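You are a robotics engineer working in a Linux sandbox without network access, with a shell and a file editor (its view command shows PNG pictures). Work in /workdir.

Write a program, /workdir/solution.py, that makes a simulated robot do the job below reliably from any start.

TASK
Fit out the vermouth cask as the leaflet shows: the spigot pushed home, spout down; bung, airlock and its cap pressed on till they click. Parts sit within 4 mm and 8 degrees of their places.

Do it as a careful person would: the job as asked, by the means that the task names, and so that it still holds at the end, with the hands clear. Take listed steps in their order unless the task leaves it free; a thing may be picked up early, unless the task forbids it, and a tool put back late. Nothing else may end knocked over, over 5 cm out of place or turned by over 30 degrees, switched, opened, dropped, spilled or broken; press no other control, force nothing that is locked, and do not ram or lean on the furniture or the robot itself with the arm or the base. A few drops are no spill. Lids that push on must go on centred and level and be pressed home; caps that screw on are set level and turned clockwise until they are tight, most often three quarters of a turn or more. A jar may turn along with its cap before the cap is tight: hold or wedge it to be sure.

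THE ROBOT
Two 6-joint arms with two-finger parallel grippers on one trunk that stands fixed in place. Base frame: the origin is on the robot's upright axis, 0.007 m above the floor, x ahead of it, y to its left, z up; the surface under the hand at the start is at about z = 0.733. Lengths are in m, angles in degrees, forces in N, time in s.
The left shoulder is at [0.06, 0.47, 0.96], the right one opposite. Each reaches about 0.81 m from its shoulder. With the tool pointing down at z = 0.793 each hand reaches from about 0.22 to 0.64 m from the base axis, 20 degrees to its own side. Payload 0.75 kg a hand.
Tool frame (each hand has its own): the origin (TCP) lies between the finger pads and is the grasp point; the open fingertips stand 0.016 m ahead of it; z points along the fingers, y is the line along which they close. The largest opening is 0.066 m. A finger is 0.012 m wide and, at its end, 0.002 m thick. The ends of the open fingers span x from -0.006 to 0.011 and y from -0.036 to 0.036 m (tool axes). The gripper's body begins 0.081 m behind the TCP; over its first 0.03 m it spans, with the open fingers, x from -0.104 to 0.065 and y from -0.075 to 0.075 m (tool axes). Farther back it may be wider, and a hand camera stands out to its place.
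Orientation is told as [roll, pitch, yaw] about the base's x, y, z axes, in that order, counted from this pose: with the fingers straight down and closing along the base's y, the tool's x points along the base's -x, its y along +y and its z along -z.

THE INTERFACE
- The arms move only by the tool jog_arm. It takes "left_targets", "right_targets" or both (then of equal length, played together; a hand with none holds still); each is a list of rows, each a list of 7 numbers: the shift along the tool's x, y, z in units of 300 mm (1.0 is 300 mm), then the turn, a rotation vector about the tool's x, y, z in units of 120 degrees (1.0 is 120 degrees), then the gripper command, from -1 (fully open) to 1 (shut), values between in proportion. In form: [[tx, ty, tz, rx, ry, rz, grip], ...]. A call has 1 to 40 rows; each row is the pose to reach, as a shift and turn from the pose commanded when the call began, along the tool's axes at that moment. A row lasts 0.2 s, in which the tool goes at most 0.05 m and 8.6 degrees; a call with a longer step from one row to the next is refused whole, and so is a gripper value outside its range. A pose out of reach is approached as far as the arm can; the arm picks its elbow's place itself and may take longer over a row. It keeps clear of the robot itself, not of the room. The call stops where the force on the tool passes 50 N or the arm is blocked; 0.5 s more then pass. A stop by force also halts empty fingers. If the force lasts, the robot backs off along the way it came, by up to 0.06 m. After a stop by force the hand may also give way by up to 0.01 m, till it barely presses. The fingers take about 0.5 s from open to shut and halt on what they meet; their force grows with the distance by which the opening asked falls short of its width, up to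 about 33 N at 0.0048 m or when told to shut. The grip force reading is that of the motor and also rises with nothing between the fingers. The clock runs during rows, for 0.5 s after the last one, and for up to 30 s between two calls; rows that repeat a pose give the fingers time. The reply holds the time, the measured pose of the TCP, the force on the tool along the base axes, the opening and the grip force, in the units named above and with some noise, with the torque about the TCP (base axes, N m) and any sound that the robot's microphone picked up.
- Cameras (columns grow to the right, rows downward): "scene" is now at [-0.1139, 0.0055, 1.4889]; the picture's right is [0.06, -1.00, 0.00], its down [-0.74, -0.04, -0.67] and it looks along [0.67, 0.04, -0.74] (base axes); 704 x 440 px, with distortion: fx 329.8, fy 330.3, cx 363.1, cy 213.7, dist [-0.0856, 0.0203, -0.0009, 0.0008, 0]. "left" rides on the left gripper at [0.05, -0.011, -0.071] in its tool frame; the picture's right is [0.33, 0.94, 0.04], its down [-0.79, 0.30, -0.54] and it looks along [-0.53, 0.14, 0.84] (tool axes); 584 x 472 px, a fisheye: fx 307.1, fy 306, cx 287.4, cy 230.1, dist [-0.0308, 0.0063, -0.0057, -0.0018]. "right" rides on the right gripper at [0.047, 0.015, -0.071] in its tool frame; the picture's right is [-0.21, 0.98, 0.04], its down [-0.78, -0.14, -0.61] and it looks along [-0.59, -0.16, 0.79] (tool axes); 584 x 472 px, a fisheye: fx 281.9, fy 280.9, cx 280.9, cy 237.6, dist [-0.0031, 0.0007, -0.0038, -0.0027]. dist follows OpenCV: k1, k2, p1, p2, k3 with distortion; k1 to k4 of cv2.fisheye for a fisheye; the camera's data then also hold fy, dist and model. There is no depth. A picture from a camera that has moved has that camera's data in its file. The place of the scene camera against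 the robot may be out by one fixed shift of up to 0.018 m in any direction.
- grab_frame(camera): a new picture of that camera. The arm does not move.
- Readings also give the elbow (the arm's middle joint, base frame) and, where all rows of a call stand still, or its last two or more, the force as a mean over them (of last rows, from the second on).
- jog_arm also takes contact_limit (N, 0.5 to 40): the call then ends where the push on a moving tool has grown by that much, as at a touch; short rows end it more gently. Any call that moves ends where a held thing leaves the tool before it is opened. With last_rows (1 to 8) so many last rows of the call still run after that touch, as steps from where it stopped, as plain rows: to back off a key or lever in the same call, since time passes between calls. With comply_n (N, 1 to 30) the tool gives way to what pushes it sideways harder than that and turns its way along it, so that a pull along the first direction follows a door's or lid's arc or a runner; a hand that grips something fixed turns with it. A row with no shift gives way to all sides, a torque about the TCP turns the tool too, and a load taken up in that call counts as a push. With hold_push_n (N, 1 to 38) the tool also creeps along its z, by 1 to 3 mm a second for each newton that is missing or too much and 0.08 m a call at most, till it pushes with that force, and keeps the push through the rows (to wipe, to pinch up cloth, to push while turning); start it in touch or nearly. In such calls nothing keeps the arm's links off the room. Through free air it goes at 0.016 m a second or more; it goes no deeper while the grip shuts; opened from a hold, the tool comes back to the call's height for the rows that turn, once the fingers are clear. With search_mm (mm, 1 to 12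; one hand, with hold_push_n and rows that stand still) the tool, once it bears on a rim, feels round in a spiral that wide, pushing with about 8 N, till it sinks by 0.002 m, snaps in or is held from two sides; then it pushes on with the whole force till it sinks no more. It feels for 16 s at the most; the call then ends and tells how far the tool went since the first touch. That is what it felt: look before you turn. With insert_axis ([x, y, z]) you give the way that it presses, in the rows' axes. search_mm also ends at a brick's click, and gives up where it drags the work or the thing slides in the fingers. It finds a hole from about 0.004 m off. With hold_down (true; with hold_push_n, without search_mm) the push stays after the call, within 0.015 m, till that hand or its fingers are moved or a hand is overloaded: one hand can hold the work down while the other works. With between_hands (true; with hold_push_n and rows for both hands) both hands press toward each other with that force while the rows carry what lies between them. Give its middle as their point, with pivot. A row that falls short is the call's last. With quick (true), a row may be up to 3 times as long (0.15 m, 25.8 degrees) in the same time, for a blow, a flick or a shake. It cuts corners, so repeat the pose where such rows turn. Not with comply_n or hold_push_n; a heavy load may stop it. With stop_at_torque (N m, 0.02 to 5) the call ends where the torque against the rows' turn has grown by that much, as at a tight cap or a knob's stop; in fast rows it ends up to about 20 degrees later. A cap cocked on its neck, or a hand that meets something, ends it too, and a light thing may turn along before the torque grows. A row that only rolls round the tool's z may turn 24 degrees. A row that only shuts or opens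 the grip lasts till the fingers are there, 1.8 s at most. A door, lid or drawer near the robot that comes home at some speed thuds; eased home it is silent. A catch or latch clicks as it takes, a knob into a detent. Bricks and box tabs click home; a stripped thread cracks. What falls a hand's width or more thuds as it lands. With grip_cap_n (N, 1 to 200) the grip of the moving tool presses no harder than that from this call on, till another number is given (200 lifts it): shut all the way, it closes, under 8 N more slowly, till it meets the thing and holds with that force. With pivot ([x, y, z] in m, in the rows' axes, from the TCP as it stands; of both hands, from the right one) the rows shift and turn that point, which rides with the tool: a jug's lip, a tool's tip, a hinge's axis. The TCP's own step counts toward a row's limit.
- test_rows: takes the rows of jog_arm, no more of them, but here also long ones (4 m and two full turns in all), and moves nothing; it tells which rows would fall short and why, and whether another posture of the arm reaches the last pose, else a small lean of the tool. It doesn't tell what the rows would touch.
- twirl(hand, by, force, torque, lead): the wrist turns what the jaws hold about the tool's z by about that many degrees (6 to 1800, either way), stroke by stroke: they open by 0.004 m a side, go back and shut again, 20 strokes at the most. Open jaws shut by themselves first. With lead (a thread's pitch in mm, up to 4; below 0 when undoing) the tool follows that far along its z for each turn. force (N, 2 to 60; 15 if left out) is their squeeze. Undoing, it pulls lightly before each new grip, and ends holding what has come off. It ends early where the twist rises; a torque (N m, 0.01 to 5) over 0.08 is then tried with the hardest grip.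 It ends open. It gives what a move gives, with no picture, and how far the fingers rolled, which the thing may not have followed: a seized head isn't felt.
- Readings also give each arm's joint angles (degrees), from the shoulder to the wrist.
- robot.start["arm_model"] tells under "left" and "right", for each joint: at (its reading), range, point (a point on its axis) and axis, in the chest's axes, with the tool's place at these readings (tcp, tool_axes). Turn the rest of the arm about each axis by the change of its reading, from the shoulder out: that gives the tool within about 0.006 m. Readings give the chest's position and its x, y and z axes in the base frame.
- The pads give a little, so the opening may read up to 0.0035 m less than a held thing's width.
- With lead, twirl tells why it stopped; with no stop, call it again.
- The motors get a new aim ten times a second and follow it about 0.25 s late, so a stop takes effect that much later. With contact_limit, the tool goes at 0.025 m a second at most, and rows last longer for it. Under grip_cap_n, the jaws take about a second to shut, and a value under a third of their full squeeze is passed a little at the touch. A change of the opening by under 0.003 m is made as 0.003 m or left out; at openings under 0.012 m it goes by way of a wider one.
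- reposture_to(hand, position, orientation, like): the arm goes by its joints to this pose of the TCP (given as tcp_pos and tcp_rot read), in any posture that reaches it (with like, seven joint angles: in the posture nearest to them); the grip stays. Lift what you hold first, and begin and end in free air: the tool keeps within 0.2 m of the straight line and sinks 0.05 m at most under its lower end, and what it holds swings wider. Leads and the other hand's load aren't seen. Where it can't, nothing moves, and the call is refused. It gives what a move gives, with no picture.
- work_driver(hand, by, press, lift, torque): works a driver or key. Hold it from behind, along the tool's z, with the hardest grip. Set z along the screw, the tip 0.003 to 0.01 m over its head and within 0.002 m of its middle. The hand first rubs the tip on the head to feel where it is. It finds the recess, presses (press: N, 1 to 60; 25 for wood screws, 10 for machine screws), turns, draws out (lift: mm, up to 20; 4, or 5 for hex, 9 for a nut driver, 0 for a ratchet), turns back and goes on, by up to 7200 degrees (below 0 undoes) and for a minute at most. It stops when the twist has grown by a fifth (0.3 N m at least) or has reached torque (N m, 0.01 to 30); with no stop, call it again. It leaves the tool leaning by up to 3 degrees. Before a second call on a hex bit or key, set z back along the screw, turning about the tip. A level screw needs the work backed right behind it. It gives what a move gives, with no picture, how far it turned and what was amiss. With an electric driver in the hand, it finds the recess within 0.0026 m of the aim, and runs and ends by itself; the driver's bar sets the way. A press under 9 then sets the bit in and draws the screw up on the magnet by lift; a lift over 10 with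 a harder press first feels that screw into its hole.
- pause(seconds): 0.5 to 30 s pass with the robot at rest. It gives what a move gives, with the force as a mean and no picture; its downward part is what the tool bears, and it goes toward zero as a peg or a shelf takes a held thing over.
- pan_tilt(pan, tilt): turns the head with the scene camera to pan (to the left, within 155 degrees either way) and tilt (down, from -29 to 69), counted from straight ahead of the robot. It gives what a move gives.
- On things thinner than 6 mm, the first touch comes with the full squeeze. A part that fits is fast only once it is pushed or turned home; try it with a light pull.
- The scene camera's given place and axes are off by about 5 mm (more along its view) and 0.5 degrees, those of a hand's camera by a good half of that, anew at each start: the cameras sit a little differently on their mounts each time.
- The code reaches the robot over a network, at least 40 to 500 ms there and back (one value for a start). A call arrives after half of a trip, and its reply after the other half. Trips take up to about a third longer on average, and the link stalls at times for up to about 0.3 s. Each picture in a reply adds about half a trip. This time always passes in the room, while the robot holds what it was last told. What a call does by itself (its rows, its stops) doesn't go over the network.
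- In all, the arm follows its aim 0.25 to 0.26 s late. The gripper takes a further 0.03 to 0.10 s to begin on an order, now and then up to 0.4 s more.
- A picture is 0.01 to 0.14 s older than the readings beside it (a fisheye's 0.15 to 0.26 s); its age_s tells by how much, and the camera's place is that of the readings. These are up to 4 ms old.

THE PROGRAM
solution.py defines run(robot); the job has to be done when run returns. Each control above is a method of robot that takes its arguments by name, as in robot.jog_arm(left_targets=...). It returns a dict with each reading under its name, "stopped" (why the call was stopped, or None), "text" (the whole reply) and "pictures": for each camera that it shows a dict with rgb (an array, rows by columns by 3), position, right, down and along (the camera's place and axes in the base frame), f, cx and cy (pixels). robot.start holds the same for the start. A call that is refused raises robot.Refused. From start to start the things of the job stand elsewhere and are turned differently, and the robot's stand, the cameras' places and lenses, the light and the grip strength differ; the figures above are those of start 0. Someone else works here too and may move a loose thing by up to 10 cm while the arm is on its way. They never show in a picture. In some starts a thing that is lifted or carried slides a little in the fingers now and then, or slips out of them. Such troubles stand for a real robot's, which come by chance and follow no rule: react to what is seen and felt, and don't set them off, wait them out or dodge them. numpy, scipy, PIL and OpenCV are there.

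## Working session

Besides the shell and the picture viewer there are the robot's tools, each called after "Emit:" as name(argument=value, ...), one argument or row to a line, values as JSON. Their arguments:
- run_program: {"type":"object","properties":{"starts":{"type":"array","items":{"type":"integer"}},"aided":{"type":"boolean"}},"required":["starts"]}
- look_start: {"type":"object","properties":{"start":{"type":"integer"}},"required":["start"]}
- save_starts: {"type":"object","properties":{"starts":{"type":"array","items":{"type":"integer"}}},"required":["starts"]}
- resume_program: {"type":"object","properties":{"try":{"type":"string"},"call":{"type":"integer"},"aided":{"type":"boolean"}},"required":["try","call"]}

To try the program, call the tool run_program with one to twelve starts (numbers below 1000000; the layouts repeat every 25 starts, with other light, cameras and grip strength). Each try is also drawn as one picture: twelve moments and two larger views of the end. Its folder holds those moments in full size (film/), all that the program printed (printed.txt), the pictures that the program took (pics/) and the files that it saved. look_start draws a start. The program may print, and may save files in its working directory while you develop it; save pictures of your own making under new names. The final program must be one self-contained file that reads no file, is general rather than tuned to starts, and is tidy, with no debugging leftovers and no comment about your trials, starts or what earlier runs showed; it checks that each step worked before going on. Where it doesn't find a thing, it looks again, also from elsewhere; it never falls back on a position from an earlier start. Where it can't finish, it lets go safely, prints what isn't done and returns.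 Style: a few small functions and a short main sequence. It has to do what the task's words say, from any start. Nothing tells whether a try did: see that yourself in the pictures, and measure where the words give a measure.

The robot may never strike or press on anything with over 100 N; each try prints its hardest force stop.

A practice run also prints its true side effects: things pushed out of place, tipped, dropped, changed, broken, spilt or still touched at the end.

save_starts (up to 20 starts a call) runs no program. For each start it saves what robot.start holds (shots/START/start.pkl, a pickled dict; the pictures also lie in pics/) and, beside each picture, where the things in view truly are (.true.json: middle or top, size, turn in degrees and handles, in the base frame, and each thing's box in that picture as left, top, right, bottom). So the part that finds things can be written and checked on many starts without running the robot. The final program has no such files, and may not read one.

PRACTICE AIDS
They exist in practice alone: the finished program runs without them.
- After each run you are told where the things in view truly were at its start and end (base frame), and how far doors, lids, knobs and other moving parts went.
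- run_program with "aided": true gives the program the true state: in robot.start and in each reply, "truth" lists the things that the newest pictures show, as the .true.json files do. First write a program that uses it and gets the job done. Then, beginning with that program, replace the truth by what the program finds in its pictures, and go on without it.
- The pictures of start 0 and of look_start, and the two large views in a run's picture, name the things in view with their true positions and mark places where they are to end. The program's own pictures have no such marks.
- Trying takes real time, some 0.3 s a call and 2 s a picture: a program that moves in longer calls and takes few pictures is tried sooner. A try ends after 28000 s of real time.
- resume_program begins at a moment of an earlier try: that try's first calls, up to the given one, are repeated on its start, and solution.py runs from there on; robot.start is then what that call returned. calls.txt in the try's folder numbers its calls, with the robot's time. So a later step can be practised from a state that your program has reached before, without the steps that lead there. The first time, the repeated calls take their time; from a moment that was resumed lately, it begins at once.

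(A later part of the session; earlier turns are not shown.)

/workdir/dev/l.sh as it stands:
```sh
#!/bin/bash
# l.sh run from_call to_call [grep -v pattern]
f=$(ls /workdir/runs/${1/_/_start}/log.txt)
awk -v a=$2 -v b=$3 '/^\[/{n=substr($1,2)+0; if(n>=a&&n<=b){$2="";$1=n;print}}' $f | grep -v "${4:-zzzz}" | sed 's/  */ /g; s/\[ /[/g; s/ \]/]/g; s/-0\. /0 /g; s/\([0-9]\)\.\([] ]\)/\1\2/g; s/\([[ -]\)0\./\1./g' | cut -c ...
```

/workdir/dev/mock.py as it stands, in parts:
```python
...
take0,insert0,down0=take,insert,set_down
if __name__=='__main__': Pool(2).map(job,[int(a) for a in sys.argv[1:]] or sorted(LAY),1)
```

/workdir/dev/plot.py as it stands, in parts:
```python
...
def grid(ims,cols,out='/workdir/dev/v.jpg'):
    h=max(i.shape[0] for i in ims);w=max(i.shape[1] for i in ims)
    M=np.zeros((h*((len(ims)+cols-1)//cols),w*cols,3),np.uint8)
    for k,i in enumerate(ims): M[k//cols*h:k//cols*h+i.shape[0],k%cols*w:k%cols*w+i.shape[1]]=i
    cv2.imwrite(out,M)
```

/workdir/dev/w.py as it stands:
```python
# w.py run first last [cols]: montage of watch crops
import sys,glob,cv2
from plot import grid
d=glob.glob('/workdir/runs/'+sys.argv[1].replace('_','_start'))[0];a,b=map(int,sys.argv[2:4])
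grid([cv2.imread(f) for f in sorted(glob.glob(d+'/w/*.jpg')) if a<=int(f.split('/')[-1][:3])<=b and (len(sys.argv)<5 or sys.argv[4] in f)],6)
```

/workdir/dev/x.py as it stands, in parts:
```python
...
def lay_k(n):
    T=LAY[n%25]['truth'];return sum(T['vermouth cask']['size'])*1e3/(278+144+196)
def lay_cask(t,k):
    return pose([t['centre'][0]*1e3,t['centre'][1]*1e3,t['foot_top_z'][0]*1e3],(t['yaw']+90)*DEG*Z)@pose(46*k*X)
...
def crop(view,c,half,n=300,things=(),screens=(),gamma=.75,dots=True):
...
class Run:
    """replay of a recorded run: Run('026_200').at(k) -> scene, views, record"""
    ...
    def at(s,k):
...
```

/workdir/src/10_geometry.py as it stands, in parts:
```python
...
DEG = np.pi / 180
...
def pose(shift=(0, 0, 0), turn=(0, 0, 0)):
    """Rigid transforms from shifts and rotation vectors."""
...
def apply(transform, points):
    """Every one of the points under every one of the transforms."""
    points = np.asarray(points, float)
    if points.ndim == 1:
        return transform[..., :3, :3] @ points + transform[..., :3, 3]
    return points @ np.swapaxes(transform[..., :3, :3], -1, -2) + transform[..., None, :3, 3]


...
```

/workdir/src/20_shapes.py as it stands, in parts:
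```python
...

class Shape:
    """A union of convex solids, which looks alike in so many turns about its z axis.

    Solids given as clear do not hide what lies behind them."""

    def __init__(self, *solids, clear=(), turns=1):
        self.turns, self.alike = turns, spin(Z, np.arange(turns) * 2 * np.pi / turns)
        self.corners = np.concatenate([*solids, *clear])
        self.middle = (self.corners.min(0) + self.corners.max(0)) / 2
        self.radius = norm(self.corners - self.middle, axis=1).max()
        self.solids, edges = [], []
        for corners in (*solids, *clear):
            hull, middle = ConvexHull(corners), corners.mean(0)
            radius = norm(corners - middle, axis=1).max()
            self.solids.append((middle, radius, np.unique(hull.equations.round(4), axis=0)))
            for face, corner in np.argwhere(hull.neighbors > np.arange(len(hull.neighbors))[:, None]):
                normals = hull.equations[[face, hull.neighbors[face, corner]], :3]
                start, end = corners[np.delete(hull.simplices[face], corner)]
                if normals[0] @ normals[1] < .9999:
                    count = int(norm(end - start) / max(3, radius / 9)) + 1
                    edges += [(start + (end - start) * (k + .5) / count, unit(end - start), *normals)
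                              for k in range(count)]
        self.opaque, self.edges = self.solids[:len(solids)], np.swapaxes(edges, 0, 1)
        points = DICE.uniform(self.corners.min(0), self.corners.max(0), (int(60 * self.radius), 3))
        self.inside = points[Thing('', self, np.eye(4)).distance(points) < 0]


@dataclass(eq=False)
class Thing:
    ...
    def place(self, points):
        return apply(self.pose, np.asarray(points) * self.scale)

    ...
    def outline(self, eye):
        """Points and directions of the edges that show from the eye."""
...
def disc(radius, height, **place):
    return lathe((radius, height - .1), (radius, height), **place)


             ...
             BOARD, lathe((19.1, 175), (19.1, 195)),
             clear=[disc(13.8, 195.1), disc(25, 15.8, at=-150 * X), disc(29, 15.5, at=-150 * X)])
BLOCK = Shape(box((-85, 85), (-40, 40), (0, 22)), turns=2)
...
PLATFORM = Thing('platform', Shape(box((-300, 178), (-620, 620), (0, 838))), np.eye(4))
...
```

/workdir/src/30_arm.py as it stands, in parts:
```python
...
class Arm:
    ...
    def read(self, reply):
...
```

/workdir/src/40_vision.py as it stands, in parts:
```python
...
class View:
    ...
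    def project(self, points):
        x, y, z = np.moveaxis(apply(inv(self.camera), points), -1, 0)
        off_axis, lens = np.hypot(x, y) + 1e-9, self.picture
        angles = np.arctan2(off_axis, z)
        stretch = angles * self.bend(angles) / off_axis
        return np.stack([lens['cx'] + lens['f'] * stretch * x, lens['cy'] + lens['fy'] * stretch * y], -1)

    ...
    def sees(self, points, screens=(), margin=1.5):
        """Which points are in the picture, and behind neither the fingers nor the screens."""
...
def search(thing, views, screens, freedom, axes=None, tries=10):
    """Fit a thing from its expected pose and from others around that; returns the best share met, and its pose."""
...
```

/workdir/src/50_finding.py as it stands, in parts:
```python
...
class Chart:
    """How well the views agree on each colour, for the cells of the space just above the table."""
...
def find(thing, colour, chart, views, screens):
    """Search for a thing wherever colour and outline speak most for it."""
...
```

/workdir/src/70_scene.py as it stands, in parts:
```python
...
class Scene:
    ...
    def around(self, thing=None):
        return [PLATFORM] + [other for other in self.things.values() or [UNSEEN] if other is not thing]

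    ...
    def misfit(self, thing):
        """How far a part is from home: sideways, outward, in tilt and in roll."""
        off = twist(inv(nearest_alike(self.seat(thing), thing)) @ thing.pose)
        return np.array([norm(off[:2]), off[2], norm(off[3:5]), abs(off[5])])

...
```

Emit:
run_program(
  starts=[211,213,221,223],
  aided=true,
)

```text
start 211: the program ran to its end; ended at 1593 s after 725 calls; force stops 1, the hardest at 50 N; side effects: none; picture: runs/029_start211/film.png
truly, at the start (base frame, m): vermouth cask middle [0.394, 0.13, 0.833], turned -70.0 degrees; wooden spigot middle [0.409, 0.274, 0.75], turned -147.0 degrees; spigot handle middle [0.474, -0.044, 0.757], turned 176.0 degrees; copper drip cup middle [0.237, 0.408, 0.75], turned 155.0 degrees; airlock float middle [0.363, -0.057, 0.762], turned 43.0 degrees; bored bung middle [0.61, -0.171, 0.75], turned 125.0 degrees; airlock cap middle [0.406, -0.211, 0.75], turned -89.0 degrees; tap rest middle [0.311, 0.349, 0.757], turned -99.0 degrees; fittings block middle [0.586, -0.045, 0.748], turned -71.0 degrees; leaflet middle [0.524, 0.431, 0.873], turned -58.0 degrees
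truly, at the end (base frame, m): vermouth cask middle [0.392, 0.127, 0.833], turned -70.0 degrees; wooden spigot middle [0.327, 0.104, 0.806], turned -70.0 degrees; spigot handle middle [0.294, 0.092, 0.828], turned 110.0 degrees; copper drip cup middle [0.296, 0.092, 0.762], turned -3.0 degrees; airlock float middle [0.435, 0.142, 0.98], turned 58.0 degrees; bored bung middle [0.434, 0.142, 0.932], turned 98.0 degrees; airlock body middle [0.434, 0.142, 0.961], turned -141.0 degrees; airlock cap middle [0.434, 0.142, 1.0], turned -158.0 degrees; tap rest middle [0.311, 0.349, 0.757], turned -99.0 degrees; leaflet middle [0.522, 0.434, 0.873], turned -58.0 degrees
Looking again, because the airlock was not found
Looking again, because the cup does not go in
Looking again, because the cup does not go in
Looking again, because the cup does not go in
Looking again, because no clear way for the left arm
All parts are fitted.
! cupL > ! _ cupL > ! _ cupL > ! _ cupL > spiL > spiL hanR > bunR > ! airL _ ! _ airL _ airL > floL > capR > hanL | fitted 7 | real 1403 cpu 207

start 213: the program ran to its end; ended at 1383 s after 516 calls; force stops 0; side effects: none; picture: runs/029_start213/film.png
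truly, at the start (base frame, m): vermouth cask middle [0.426, 0.184, 0.838], turned -95.0 degrees; wooden spigot middle [0.503, 0.359, 0.75], turned 82.0 degrees; spigot handle middle [0.559, -0.174, 0.757], turned 12.0 degrees; copper drip cup middle [0.25, 0.43, 0.75], turned -131.0 degrees; bored bung middle [0.441, 0.012, 0.75], turned -49.0 degrees; airlock body middle [0.452, -0.067, 0.756], turned 125.0 degrees; airlock cap middle [0.33, 0.02, 0.75], turned 37.0 degrees; fittings block middle [0.559, -0.051, 0.748], turned -78.0 degrees
truly, at the end (base frame, m): vermouth cask middle [0.426, 0.184, 0.838], turned -95.0 degrees; wooden spigot middle [0.503, 0.359, 0.75], turned 82.0 degrees; spigot handle middle [0.559, -0.174, 0.757], turned 12.0 degrees; copper drip cup middle [0.252, 0.2, 0.75], turned -106.0 degrees; airlock float middle [0.614, 0.116, 0.763], turned -139.0 degrees; bored bung middle [0.441, 0.012, 0.75], turned -49.0 degrees; airlock body middle [0.452, -0.067, 0.756], turned 125.0 degrees; airlock cap middle [0.33, 0.02, 0.75], turned 37.0 degrees; tap rest middle [0.444, 0.432, 0.758], turned -85.0 degrees
Looking again, because the cask is not where it was
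Looking again, because the cup is not where it should be
Looking again, because the cask is not where it was
Looking again, because the left hand missed the cup
Looking again, because the left hand missed the cup
Looking again, because the left hand missed the cup
Looking again, because the left hand missed the cup
Looking again, because the left hand missed the cup
Not fitted: spigot, handle, bung, airlock, float, cap
cupL > cupL ! cupL ! cupL > cupL ! cupL ! cupL cupL ! cupL ! cupL cupL ! cupL ! | fitted 1 | real 1028 cpu 167

start 221: the program ran to its end; ended at 1649 s after 641 calls; force stops 0; side effects: vc lid on the floor; picture: runs/029_start221/film.png
truly, at the start (base frame, m): vermouth cask middle [0.347, 0.179, 0.841], turned -88.0 degrees; wooden spigot middle [0.374, 0.51, 0.755], turned 4.0 degrees; spigot handle middle [0.573, -0.202, 0.762], turned -164.0 degrees; copper drip cup middle [0.458, 0.318, 0.755], turned 137.0 degrees; airlock float middle [0.376, -0.187, 0.768], turned 104.0 degrees; bored bung middle [0.33, 0.044, 0.755], turned -56.0 degrees; airlock body middle [0.255, -0.14, 0.761], turned -38.0 degrees; airlock cap middle [0.594, 0.071, 0.755], turned -128.0 degrees; fittings block middle [0.481, -0.045, 0.782], turned -110.0 degrees; tap rest middle [0.365, 0.353, 0.763], turned -79.0 degrees
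truly, at the end (base frame, m): vermouth cask middle [0.347, 0.177, 0.841], turned -88.0 degrees; wooden spigot middle [0.277, 0.175, 0.813], turned -88.0 degrees; spigot handle middle [0.241, 0.174, 0.836], turned -87.0 degrees; copper drip cup middle [0.242, 0.175, 0.767], turned -62.0 degrees; airlock float middle [0.395, 0.176, 0.992], turned 65.0 degrees; bored bung middle [0.393, 0.179, 0.942], turned -163.0 degrees; airlock body middle [0.393, 0.179, 0.972], turned -123.0 degrees; tap rest middle [0.365, 0.353, 0.763], turned -79.0 degrees; leaflet middle [0.628, 0.376, 0.885], turned -81.0 degrees
Looking again, because the right hand missed the handle
Looking again, because the way is out of reach
Looking again, because the right arm fell short
Looking again, because stopped in row 21 (left hand): the held thing left the tool; the commanded pose is now the measured one
Looking again, because no hand can take the cap to its seat
Looking again, because no hand can take the cap to its seat
Looking again, because no hand can take the cap to its seat
Looking again, because no hand can take the cap to its seat
Not fitted: cap
cupL > capL _ spiL > spiL hanR ! hanR > ! _ spiL hanR > bunL > airR > floR > capL ! capL > ! ! ! ! ! | fitted 6 | real 1316 cpu 198

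start 223: the program ran to its end; ended at 1269 s after 612 calls; force stops 0; side effects: none; picture: runs/029_start223/film.png
truly, at the start (base frame, m): vermouth cask middle [0.462, 0.053, 0.838], turned -91.0 degrees; wooden spigot middle [0.566, 0.175, 0.756], turned 174.0 degrees; spigot handle middle [0.448, -0.117, 0.763], turned 94.0 degrees; copper drip cup middle [0.503, -0.073, 0.757], turned -63.0 degrees; airlock float middle [0.374, -0.32, 0.768], turned 31.0 degrees; bored bung middle [0.389, -0.173, 0.756], turned -1.0 degrees; airlock body middle [0.637, -0.082, 0.762], turned 133.0 degrees; airlock cap middle [0.33, 0.171, 0.756], turned 48.0 degrees; tap rest middle [0.523, 0.294, 0.763], turned -81.0 degrees; fittings block middle [0.526, -0.218, 0.754], turned -84.0 degrees; leaflet middle [0.723, 0.211, 0.871], turned -85.0 degrees
truly, at the end (base frame, m): vermouth cask middle [0.463, 0.053, 0.838], turned -90.0 degrees; wooden spigot middle [0.397, 0.053, 0.811], turned -90.0 degrees; spigot handle middle [0.362, 0.053, 0.833], turned 90.0 degrees; copper drip cup middle [0.362, 0.054, 0.768], turned -121.0 degrees; airlock float middle [0.507, 0.05, 0.981], turned -15.0 degrees; bored bung middle [0.507, 0.052, 0.933], turned 101.0 degrees; airlock body middle [0.507, 0.052, 0.962], turned -82.0 degrees; airlock cap middle [0.507, 0.052, 0.999], turned 110.0 degrees; tap rest middle [0.523, 0.294, 0.763], turned -81.0 degrees
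Looking again, because the float is not where it should be
Looking again, because the cap does not go in
Looking again, because the way is out of reach
All parts are fitted.
cupR > spiL > spiL hanR > bunR > airR > floR > ! capL > ! _ floL ! floL floL capL > hanL hanL hanL _ spiL hanL > | fitted 7 | real 1110 cpu 126
```

```bash
cd /workdir; grep -n "SETBACK\|TEXT" runs/029_start211/log.txt | cut -c1-200; dev/l.sh 029_211 80 135 | head -40; cd dev; python3 w.py 029_211 0 14 cup
```

```text
2:[42 103s] SETBACK the airlock was not found ['_run_module_as_main', '_run_code', '<module>', 'run', 'take_stock']
43:[133 318s] SETBACK the cup does not go in ['_run_code', '<module>', 'run', 'assemble', 'fit_parts', 'carry', 'insert']
88:[235 527s] SETBACK the cup does not go in ['_run_code', '<module>', 'run', 'assemble', 'fit_parts', 'carry', 'insert']
133:[336 734s] SETBACK the cup does not go in ['_run_code', '<module>', 'run', 'assemble', 'fit_parts', 'carry', 'insert']
214:[514 1141s]    TEXT jog_arm ['heard: snap']
216:[515 1142s]    TEXT jog_arm ['stopped in row 2 (right hand): the force on the tool passed its limit at 50 N (the readings are from after the stop); the commanded pose is now the measured one']
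217:[515 1142s] SETBACK stopped in row 2 (right hand): the force on the tool passed its limit at 50 N (the readings are from after the stop); the commanded pose is now the measured one ['insert', 'pus
225:[533 1187s] SETBACK no clear way for the left arm ['run', 'assemble', 'fit_parts', 'carry', 'set_down', 'travel', 'route']
256:[635 1435s]    TEXT jog_arm ['heard: snap']
310:[710 1556s]    TEXT jog_arm ['heard: snap']
85 survey#1
85 cask [.78] [0 0 -.1 0 0 -0]
85 STOCK#2 cup [236 406 749] z1.00; bung [605 -175 750] z1.00; airlock [615 159 756] z0.00; float [360 -59 762] z1.00; cap [402 -215 749] z1.00; missing ['block']
85 VISIT#3 cup left cost 1.0 tilt 10 h 18 w 50.1 at [236 406 736] q [-16 3 148 -7 38 -23]
89 watch#4 cup table [.73, .74] [-.1 -1.2 .5 0 0 -.6]
91 settle 1 [.5 .5 -1 0 .1 -.2] F [3.9 .4 7.4]
92 width 48.4
93 INSERT#5 cup left cost 1.4 tilt 10 h 18 w 50.1 at [296 93 747] q [-63 35 92 11 58 61]
96 cask [.57] [0 -1.7 -.6 0 -.1 -.7]
96 watch#6 cup hand [.56, .68] [.5 .1 -.7 .8 2.6 -.2] misfit [-.2 .4 22.5 2.5 0 .1]
98 cask [.58] [.3 -1 -.4 0 0 -.2]
98 watch#7 cup hand [.7, .7] [.1 .1 .1 .1 -.3 -0] misfit [-1.2 -1.2 14.3 -.3 .3 .4]
100 settle 2 [.2 -.2 .1 .1 0 .1] F [-6.4 11.9 1.6]
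102 cask [.63] [-.3 1.2 -1.7 -.2 .1 .5]
102 watch#8 cup hand [.72, .74] [-.2 .2 .2 .1 0 0] misfit [.9 -.2 4.3 .1 0 .4]
104 cask [.67] [.1 -.2 -.4 0 -.1 0]
104 watch#9 cup hand [.74, .74] [-.1 .1 0 .2 -.2 0] misfit [-1.2 .8 12 0 .6 -.3]
105 settle 1 [1.2 -.2 .8 -.1 0 .1] F [2.5 -3.3 4.7]
107 cask [.7] [0 -.1 .2 0 0 0]
107 watch#10 cup hand [.72, .73] [.2 -.1 -.8 -.9 .2 -.1] misfit [.3 1 4.4 -.1 -1 -.1]
109 cask [.66] [-.2 .3 -.3 0 0 -0]
109 watch#11 cup hand [.66, .63] [-.1 -.1 0 -.1 -.1 0] misfit [.2 1 13.1 .1 .1 0]
110 settle 1 [-.8 .3 -.9 -.1 -.1 .1] F [-3.7 5.4 4]
112 cask [.64] [.2 -.1 .3 0 0 -0]
112 watch#12 cup hand [.72, .72] [0 .2 -.2 -.2 -.3 0] misfit [1.6 -.3 4 -.5 -.3 .1]
114 cask [.71] [-.2 -.1 -.1 0 0 .1]
114 watch#13 cup hand [.61, .63] [.8 -.5 .2 .1 0 .1] misfit [-.9 3.5 11.8 0 .2 0]
117 settle 3 [.8 1.1 .6 0 .1 -0] F [1.1 0 -6.3]
119 cask [.66] [.2 0 .2 0 0 -.1]
119 watch#14 cup hand [.72, .7] [-.5 .6 -.3 -.1 -.1 -0] misfit [1.3 -.2 4 -.2 -.3 .3]
121 cask [.67] [-.1 0 -.5 -.1 -.1 -.1]
121 watch#15 cup hand [.67, .66] [-.5 .1 0 -.1 0 0] misfit [-.6 -.6 12.1 0 .2 .1]
125 settle 4 [0 -.6 1.1 .1 .1 .1] F [5 -9.9 -8.3]
127 cask [.64] [.1 -.2 .7 .1 0 0]
127 watch#16 cup hand [.74, .75] [.3 -.3 .1 -.1 -.2 -0] misfit [-.2 -1.2 4 -.4 -.5 -0]
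129 cask [.63] [0 .7 0 .1 -.1 .3]
129 watch#17 cup hand [.7, .71] [-.3 .2 -.1 0 .1 -0] misfit [0 -2.3 12.5 0 .5 .5]
131 settle 2 [-.4 0 .2 -.1 0 .2] F [.7 -3.5 5]
133 cask [.63] [.3 -.3 .1 0 0 -.1]
133 watch#18 cup hand [.73, .75] [.2 .2 -.3 -.1 -.3 -0] misfit [1.2 -.6 4.2 -.2 0 -.1]
```

View /workdir/dev/v.jpg

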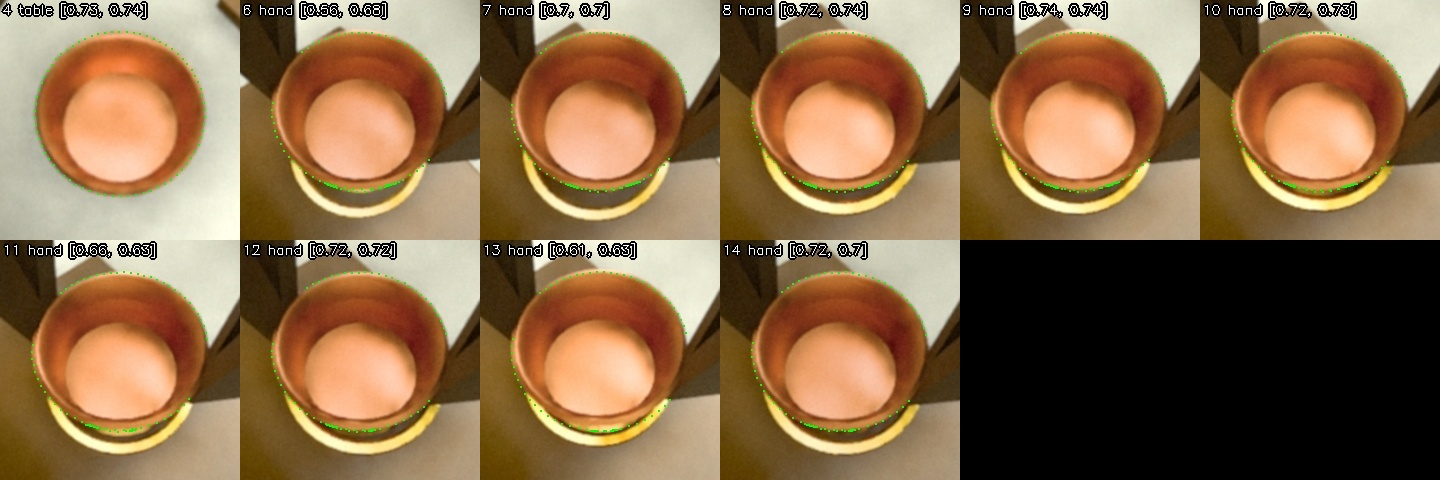

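```bash
cd /workdir; dev/l.sh 029_211 385 412 settle | head -20; grep STOCK runs/029_start211/log.txt | cut -c1-150; cd dev; cat >> x.py <<'E'
def full(view,S,names=('cask',),gamma=.7):
    im=(255*(view.picture['rgb'][...,::-1]/255.)**gamma).astype(np.uint8).copy()
    for n in names:
        t=S.things[n] if isinstance(n,str) else n;P=t.outline(view.eye)[0];P=P[view.sees(P,[s for s in S.around() if s.name!=t.name])]
        for u,v in view.project(P): im[int(v+.5)-1:int(v+.5)+1,int(u+.5)-1:int(u+.5)+1]=(0,255,0)
    return im
E
cat > t.py <<'E'
from x import *
R=Run('029_211');ims=[]
S,V,r=R.at(10);ims.append(full(V[0],S,['cask','cup']));print(S.things['cask'].pose[:3,3],S.things['cup'].middle,[(n,V[0].truth[n]['centre'],V[0].truth[n]['foot_top_z']) for n in('cask','cup')],S.things['cask'].scale,lay_k(11))
S,V,r=R.at(1);c=S.things['cask'];print(c.pose[:3,3],lay_cask(V[0].truth['cask'],c.scale)[:3,3]);print([a.errors/[[1,1,1,DEG,DEG,DEG],[DEG]*6,[1,1,1,DEG,DEG,DEG]] for a in S.arms])
known=[PLATFORM,c,S.things['leaflet']];ch=Chart(V,c.pose[2,3],known);b=Thing('block',BLOCK,np.eye(4),c.scale);m,b.pose=find(b,'wood',ch,V,known);print(m,b.middle)
for i in(11,12): ims.append(full(V[i],S,['cask','leaflet',b]))
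grid(ims,3)
E
python3 t.py
```

```text
392 survey#64
392 cask [.79] [0 .1 -.1 0 0 0]
392 STOCK#65 cask [392 127 834] z1.00; missing []
392 VISIT#66 cup left cost 1.2 tilt 10 h 18 w 50.1 at [231 403 736] q [-15 2 150 -11 36 -34]
396 watch#67 cup table [.74, .72] [.2 -1.2 1.3 .5 .1 -.4]
399 width 48.4
400 INSERT#68 cup left cost 1.4 tilt 10 h 18 w 50.1 at [295 93 747] q [-63 35 92 11 58 61]
403 cask [.59] [.5 .9 .2 0 0 .5]
403 watch#69 cup hand [.64, .66] [.1 -.4 .3 -.1 .1 -0] misfit [-1 0 21.9 .2 0 -.4]
405 cask [.57] [.1 .5 0 0 0 .3]
405 watch#70 cup hand [.68, .7] [0 -.2 .1 0 0 0] misfit [-2.2 .6 12.3 .3 .3 -.3]
410 cask [.6] [-.4 .5 0 0 0 .2]
410 watch#71 cup hand [.71, .72] [-.2 -.1 -.1 -.1 0 -0] misfit [-.5 .2 .9 .1 0 -.2]
[85 231s] STOCK#2 cup [236. 406. 749.] z1.00; bung [ 605. -175.  750.] z1.00; airlock [615. 159. 756.] z0.00; float [360. -59. 762.] z1.00; cap [ 402.
[188 441s] STOCK#23 block [582. -49. 748.] z1.00; missing []
[289 651s] STOCK#44 cask [392. 127. 834.] z1.00; missing []
[392 860s] STOCK#65 cask [392. 127. 834.] z1.00; missing []
[589 1316s] STOCK#109 missing []
[435.3 140.2 734.6] [296.4  93.  760.7] [('cask', [0.394, 0.13, 0.833], [0.737, 0.93]), ('cup', [0.299, 0.096, 0.762], [0.749, 0.775])] 0.9819527364841697 0.982200647249191
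[434.5 142.  737.6] [436.4 145.4 737. ]
[array([[ 0.8,  4. ,  0.7, -0.3, -0.1,  0.3],
       [ 0.9, -0. ,  0.4, -5.2, -0.5, -2.6],
       [-0.4, -0.5,  1.7, -0.3, -0.3, -0.3]]), array([[-0.8, -4. , -0.7,  0.1,  0.1, -0.2],
       [-0.5, -0.1,  0.1,  1.6,  1.4,  1. ],
       [ 0.6,  1.1,  5.6, -0. ,  0.1,  0.1]])]
0.6715824997052284 [582.2 -49.7 748. ]
```

View /workdir/dev/v.jpg

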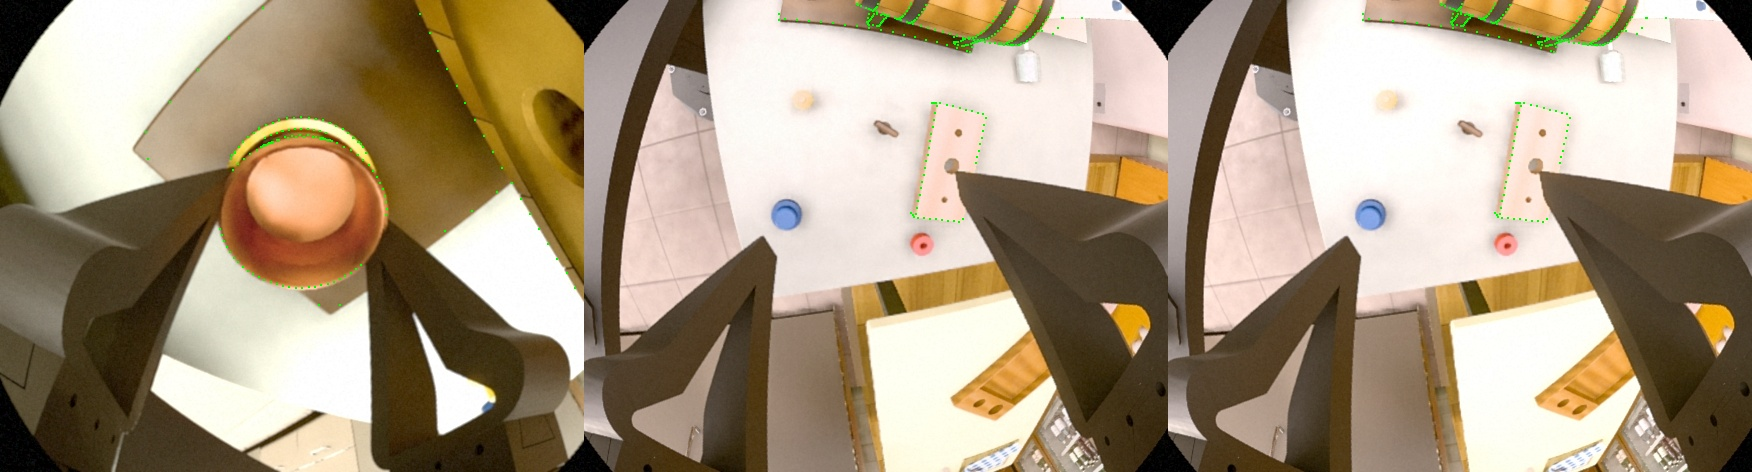

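```bash
cd /workdir/dev; cat > k1.py <<'E'
from x import *
import x,re
src=open('/workdir/src/20_shapes.py').read()
def mk(sp,ring):
    g=dict(vars(x));s=src[src.index('class Shape'):src.index('@dataclass')];exec(re.sub(r'/ (max\(3, radius / 9\)|np.clip\(radius / 9, 3, \d+\))','/ np.clip(radius/9,3,%g)'%sp,s),g)
    s=src[src.index('CASK = '):src.index('BLOCK = ')];exec(s[:s.index('clear=')]+'clear=[disc(13.8,195.1),%s])'%ring,g);return g['CASK']
D=[]
for run in ['027_200','027_208','027_212','029_211','029_221','029_223']:
    R=Run(run);seen={}
    for k,r in enumerate(R.rec):
        if r['kind']=='stock': P=r['things']['cask'][0]
        if r['kind']=='watch' and r['name'] in('cup','spigot','handle','bung'):
            S,V,_=R.at(k);t=S.things[r['name']]
            if S.misfit(t)[0]<8 and seen.get(t.name,0)<4: seen[t.name]=seen.get(t.name,0)+1;D.append((run,t.name,S,V,P))
def ev(sh,label):
    out={}
    for run,n,S,V,P in D:
        c=replace(S.things['cask'],shape=sh);c.pose=c.pose.copy();c.pose[2,3]=P[2,3];m,p=search(c,V,S.around(),(3,3,2,.2,.2,1),tries=3);out.setdefault(n,[]).append((apply(inv(P)@p,-150*X*(n!='bung'))[2],m))
    print(label,*['%s z %.1f sd %.1f m %.2f;'%(n,np.mean(v,0)[0],np.std(v,0)[0],np.mean(v,0)[1]) for n,v in out.items()],flush=True)
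if __name__=='__main__':
    r0='disc(25, 15.8, at=-150 * X), disc(29, 15.5, at=-150 * X)'
    ev(mk(99,r0),'now');ev(mk(7,r0),'dense');ev(mk(7,''),'noring')
    ims=[crop(V[0],S.things['cask'].place([-150,0,15]),50,300,[replace(S.things['cask'],pose=search(replace(S.things['cask'],shape=mk(7,'')),V,S.around(),(3,3,2,.2,.2,1),tries=3)[1])],S.around()) for run,n,S,V,P in [d for d in D if d[1]=='cup'][::3]];grid(ims,4)
E
python3 k1.py
```

```text
now cup z -1.0 sd 1.1 m 0.66; spigot z -0.1 sd 0.6 m 0.65; handle z 0.3 sd 0.5 m 0.71; bung z -0.2 sd 0.2 m 0.83;
dense cup z -0.8 sd 1.0 m 0.68; spigot z 0.0 sd 0.6 m 0.67; handle z 0.2 sd 0.5 m 0.73; bung z -0.2 sd 0.2 m 0.83;
noring cup z -0.4 sd 0.6 m 0.71; spigot z 0.0 sd 0.5 m 0.67; handle z 0.3 sd 0.4 m 0.69; bung z -0.2 sd 0.2 m 0.83;
```

View /workdir/dev/v.jpg

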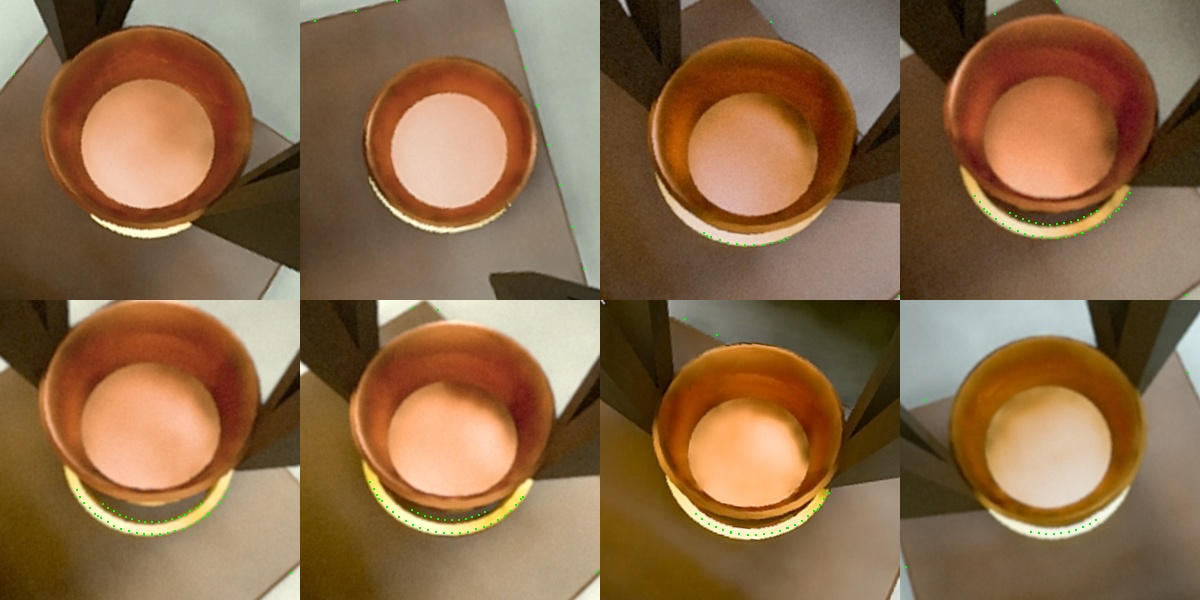

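```bash
cd /workdir; dev/l.sh 029_213 50 215 'settle' | cut -c1-140 | head -50; cd dev; cat > t.py <<'E'
from x import *
R=Run('029_213');print(len(R.pics))
grid([cv2.resize(cv2.imread(R.pics[i]),None,fx=.7,fy=.7) for i in (20,21,22,39)],4)
E
python3 t.py
```

```text
50 width 50.4
51 INSERT#4 cup left cost 1.2 tilt 10 h 19 w 53.0 at [324 190 749] q [-52 23 114 15 41 92]
54 cask [.55] [-.9 -.4 -.5 0 -.1 -.6]
54 watch#5 cup hand [.71, .72] [.3 -.5 0 0 -.2 0] misfit [.2 -.7 20.5 -.1 .4 .3]
56 cask [.71] [.3 -1.1 -1.2 -.1 .2 -.1]
56 watch#6 cup hand [.73, .74] [-.1 0 -.1 0 0 -0] misfit [-1.3 .8 13.6 .4 -.1 .4]
60 cask [.72] [0 .1 0 0 0 .1]
60 watch#7 cup hand [.73, .73] [0 0 -.1 0 0 -0] misfit [-.1 0 3.1 .1 0 .1]
69 cask [.66] [-.4 .4 -.1 0 0 .1]
69 watch#8 cup seat [.74, .64] [.1 -.5 -3 -.1 .1 -.5] misfit [.4 -.4 0 0 0 -.5]
69 VISIT#9 cup left cost 1.8 tilt 10 h 19 w 53.0 at [323 190 747] q [-61 18 130 18 27 111]
72 cask [.65] [.7 -1.2 -.2 .2 .1 -.6]
72 watch#10 cup seat [.78, .6] [.2 -.3 2.7 -.2 .4 .5] misfit [.6 -.7 2.8 -.2 .5 -0]
75 width 50.0
78 SETBACK the cask is not where it was ['<module>', 'run', 'assemble', 'bring_out', 'slide_cask', 'inspect', 'watch_cask']
78 cask [.11] [0 0 0 0 0 0]
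127 survey#11
127 cask [.8] [0 0 0 0 0 -0]
127 STOCK#12 cask [432 180 840] z1.00; cup [324 189 765] z1.00; missing []
127 VISIT#13 cup left cost 1.4 tilt 10 h 19 w 53.0 at [324 189 751] q [-62 19 128 18 31 93]
133 cask [.63] [-1.3 .2 -.2 0 0 -.3]
133 SETBACK the cup is not where it should be ['run', 'assemble', 'bring_out', 'slide_cask', 'visit', 'inspect', 'watch']
133 watch#14 cup seat [.27, .25] [0 0 0 0 0 0] misfit [1.1 -.8 2.5 -.2 .6 .1]
180 survey#15
180 cask [.8] [0 0 -.2 0 0 0]
180 STOCK#16 cup [268 196 755] z0.95; missing []
180 VISIT#17 cup left cost 1.4 tilt 11 h 19 w 53.0 at [272 195 742] q [-55 13 129 9 28 -86]
185 watch#18 cup table [.7, .49] [-2.2 .1 -.8 -1.3 2.8 .3]
188 width 50.0
189 INSERT#19 cup left cost 1.2 tilt 10 h 19 w 53.0 at [324 190 749] q [-52 23 114 15 41 92]
193 cask [.6] [-1 -.5 -.5 0 -.1 -.6]
193 watch#20 cup hand [.48, .56] [-.3 .1 -.5 0 -.1 0] misfit [-2.7 -2.9 22.9 .1 .3 -.5]
195 cask [.69] [.5 -.2 -.3 0 0 .1]
195 watch#21 cup hand [.53, .55] [-.2 -.4 -.1 .2 0 .1] misfit [1.6 .8 12.9 .2 -.3 -0]
200 cask [.68] [.3 -.3 -.1 0 0 0]
200 watch#22 cup hand [.53, .67] [-2.7 .7 .7 1.2 -1.3 .5] misfit [-2.1 2.2 -.2 1.9 .1 -.2]
206 cask [.73] [-.8 .3 -.6 .3 .2 .5]
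206 watch#23 cup seat [.59, .63] [2.3 -.3 -.7 -.2 .1 -.3] misfit [1.2 -.8 0 0 .1 -.3]
206 VISIT#24 cup left cost 1.8 tilt 10 h 19 w 53.0 at [324 190 747] q [-61 18 130 18 28 108]
209 cask [.72] [-.1 .7 -.2 0 0 .1]
209 watch#25 cup seat [.74, .65] [.2 -.1 0 0 -.1 .4] misfit [1.4 -.9 0 0 0 0]
212 width 50.0
215 SETBACK the cask is not where it was ['<module>', 'run', 'assemble', 'bring_out', 'slide_cask', 'inspect', 'watch_cask']
215 cask [.41] [0 0 0 0 0 0]
150
```

View /workdir/dev/v.jpg

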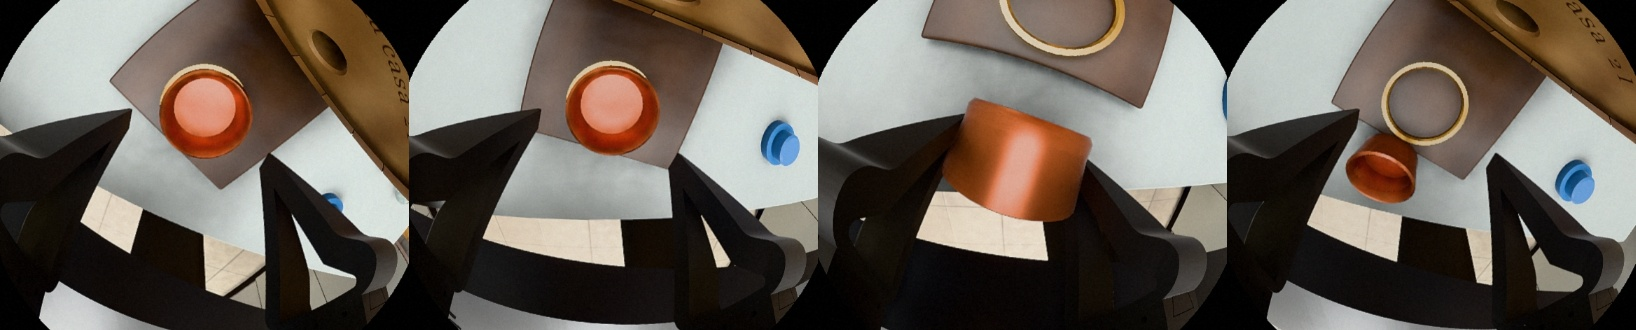

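```bash
cd /workdir; cat > dev/sc.py <<'E'
# score distributions from logs: sc.py 029
import sys,glob,re,collections
D=collections.defaultdict(list)
for a in sys.argv[1:]:
  for f in glob.glob('/workdir/runs/%s*/log.txt'%a):
    for l in open(f):
        m=re.search(r'watch#\d+ (\w+ \w+) \[(.*?)\]',l) or re.search(r'   (cask) \[(.*?)\]',l)
        if m and m[2]: D[m[1]].append(max(eval('[%s]'%m[2])))
for k,v in sorted(D.items()): v.sort();print(k,len(v),'low',*['%.0f'%(100*x) for x in v[:9]],'med %.0f'%(100*v[len(v)//2]))
E
python3 dev/sc.py 029; grep "SETBACK\|TEXT" runs/029_start221/log.txt | cut -c1-180 | head -14
```

```text
airlock hand 11 low 39 48 48 51 51 56 56 58 59 med 56
airlock seat 3 low 44 59 63 med 59
airlock table 7 low 38 42 44 45 46 48 54 med 45
bung hand 17 low 53 56 57 57 57 58 58 58 58 med 58
bung seat 3 low 67 67 74 med 67
bung table 3 low 73 74 75 med 74
cap hand 29 low 61 68 68 68 69 69 69 70 70 med 72
cap seat 2 low 69 69 med 69
cap table 7 low 65 69 71 72 79 79 81 med 72
cask 225 low 11 41 55 55 57 57 57 58 58 med 71
cup hand 57 low 55 56 58 60 61 63 65 65 65 med 69
cup seat 15 low 27 59 63 65 68 74 74 78 78 med 78
cup table 11 low 70 72 74 74 74 74 75 75 76 med 74
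float hand 14 low 46 47 47 48 55 56 56 56 56 med 56
float seat 8 low 29 30 50 51 53 53 55 56 med 53
float table 3 low 51 56 61 med 56
handle hand 24 low 48 49 50 50 53 54 55 56 56 med 57
handle seat 9 low 37 62 64 64 65 66 66 67 69 med 65
handle table 8 low 67 68 68 69 70 70 72 72 med 70
spigot hand 14 low 66 68 69 70 71 72 72 73 73 med 73
spigot seat 43 low 59 61 61 64 65 65 65 66 66 med 72
spigot table 3 low 67 72 78 med 72
[133 342s] SETBACK the right hand missed the handle ['_run_code', '<module>', 'run', 'assemble', 'fit_parts', 'carry', 'take']
[215 531s] SETBACK the way is out of reach ['run', 'assemble', 'fit_parts', 'carry', 'insert', 'line', 'solve']
[333 816s]    TEXT jog_arm ['heard: snap']
[365 884s]    TEXT jog_arm ['heard: snap']
[408 970s] SETBACK the right arm fell short ['run', 'assemble', 'fit_parts', 'carry', 'visit', 'travel', 'hover', 'follow']
[462 1119s]    TEXT jog_arm ['heard: thud', 'stopped in row 21 (left hand): the held thing left the tool; the commanded pose is now the measured one']
[462 1119s] SETBACK stopped in row 21 (left hand): the held thing left the tool; the commanded pose is now the measured one ['assemble', 'fit_parts', 'carry', 'insert', 'travel', '
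[463 1120s]    TEXT reposture_to ['heard: thud']
[508 1240s] SETBACK no hand can take the cap to its seat ['_run_module_as_main', '_run_code', '<module>', 'run', 'assemble', 'fit_parts', 'plan_carry']
[553 1374s] SETBACK no hand can take the cap to its seat ['_run_module_as_main', '_run_code', '<module>', 'run', 'assemble', 'fit_parts', 'plan_carry']
[596 1502s] SETBACK no hand can take the cap to its seat ['_run_module_as_main', '_run_code', '<module>', 'run', 'assemble', 'fit_parts', 'plan_carry']
[638 1623s] SETBACK no hand can take the cap to its seat ['_run_module_as_main', '_run_code', '<module>', 'run', 'assemble', 'fit_parts', 'plan_carry']
```

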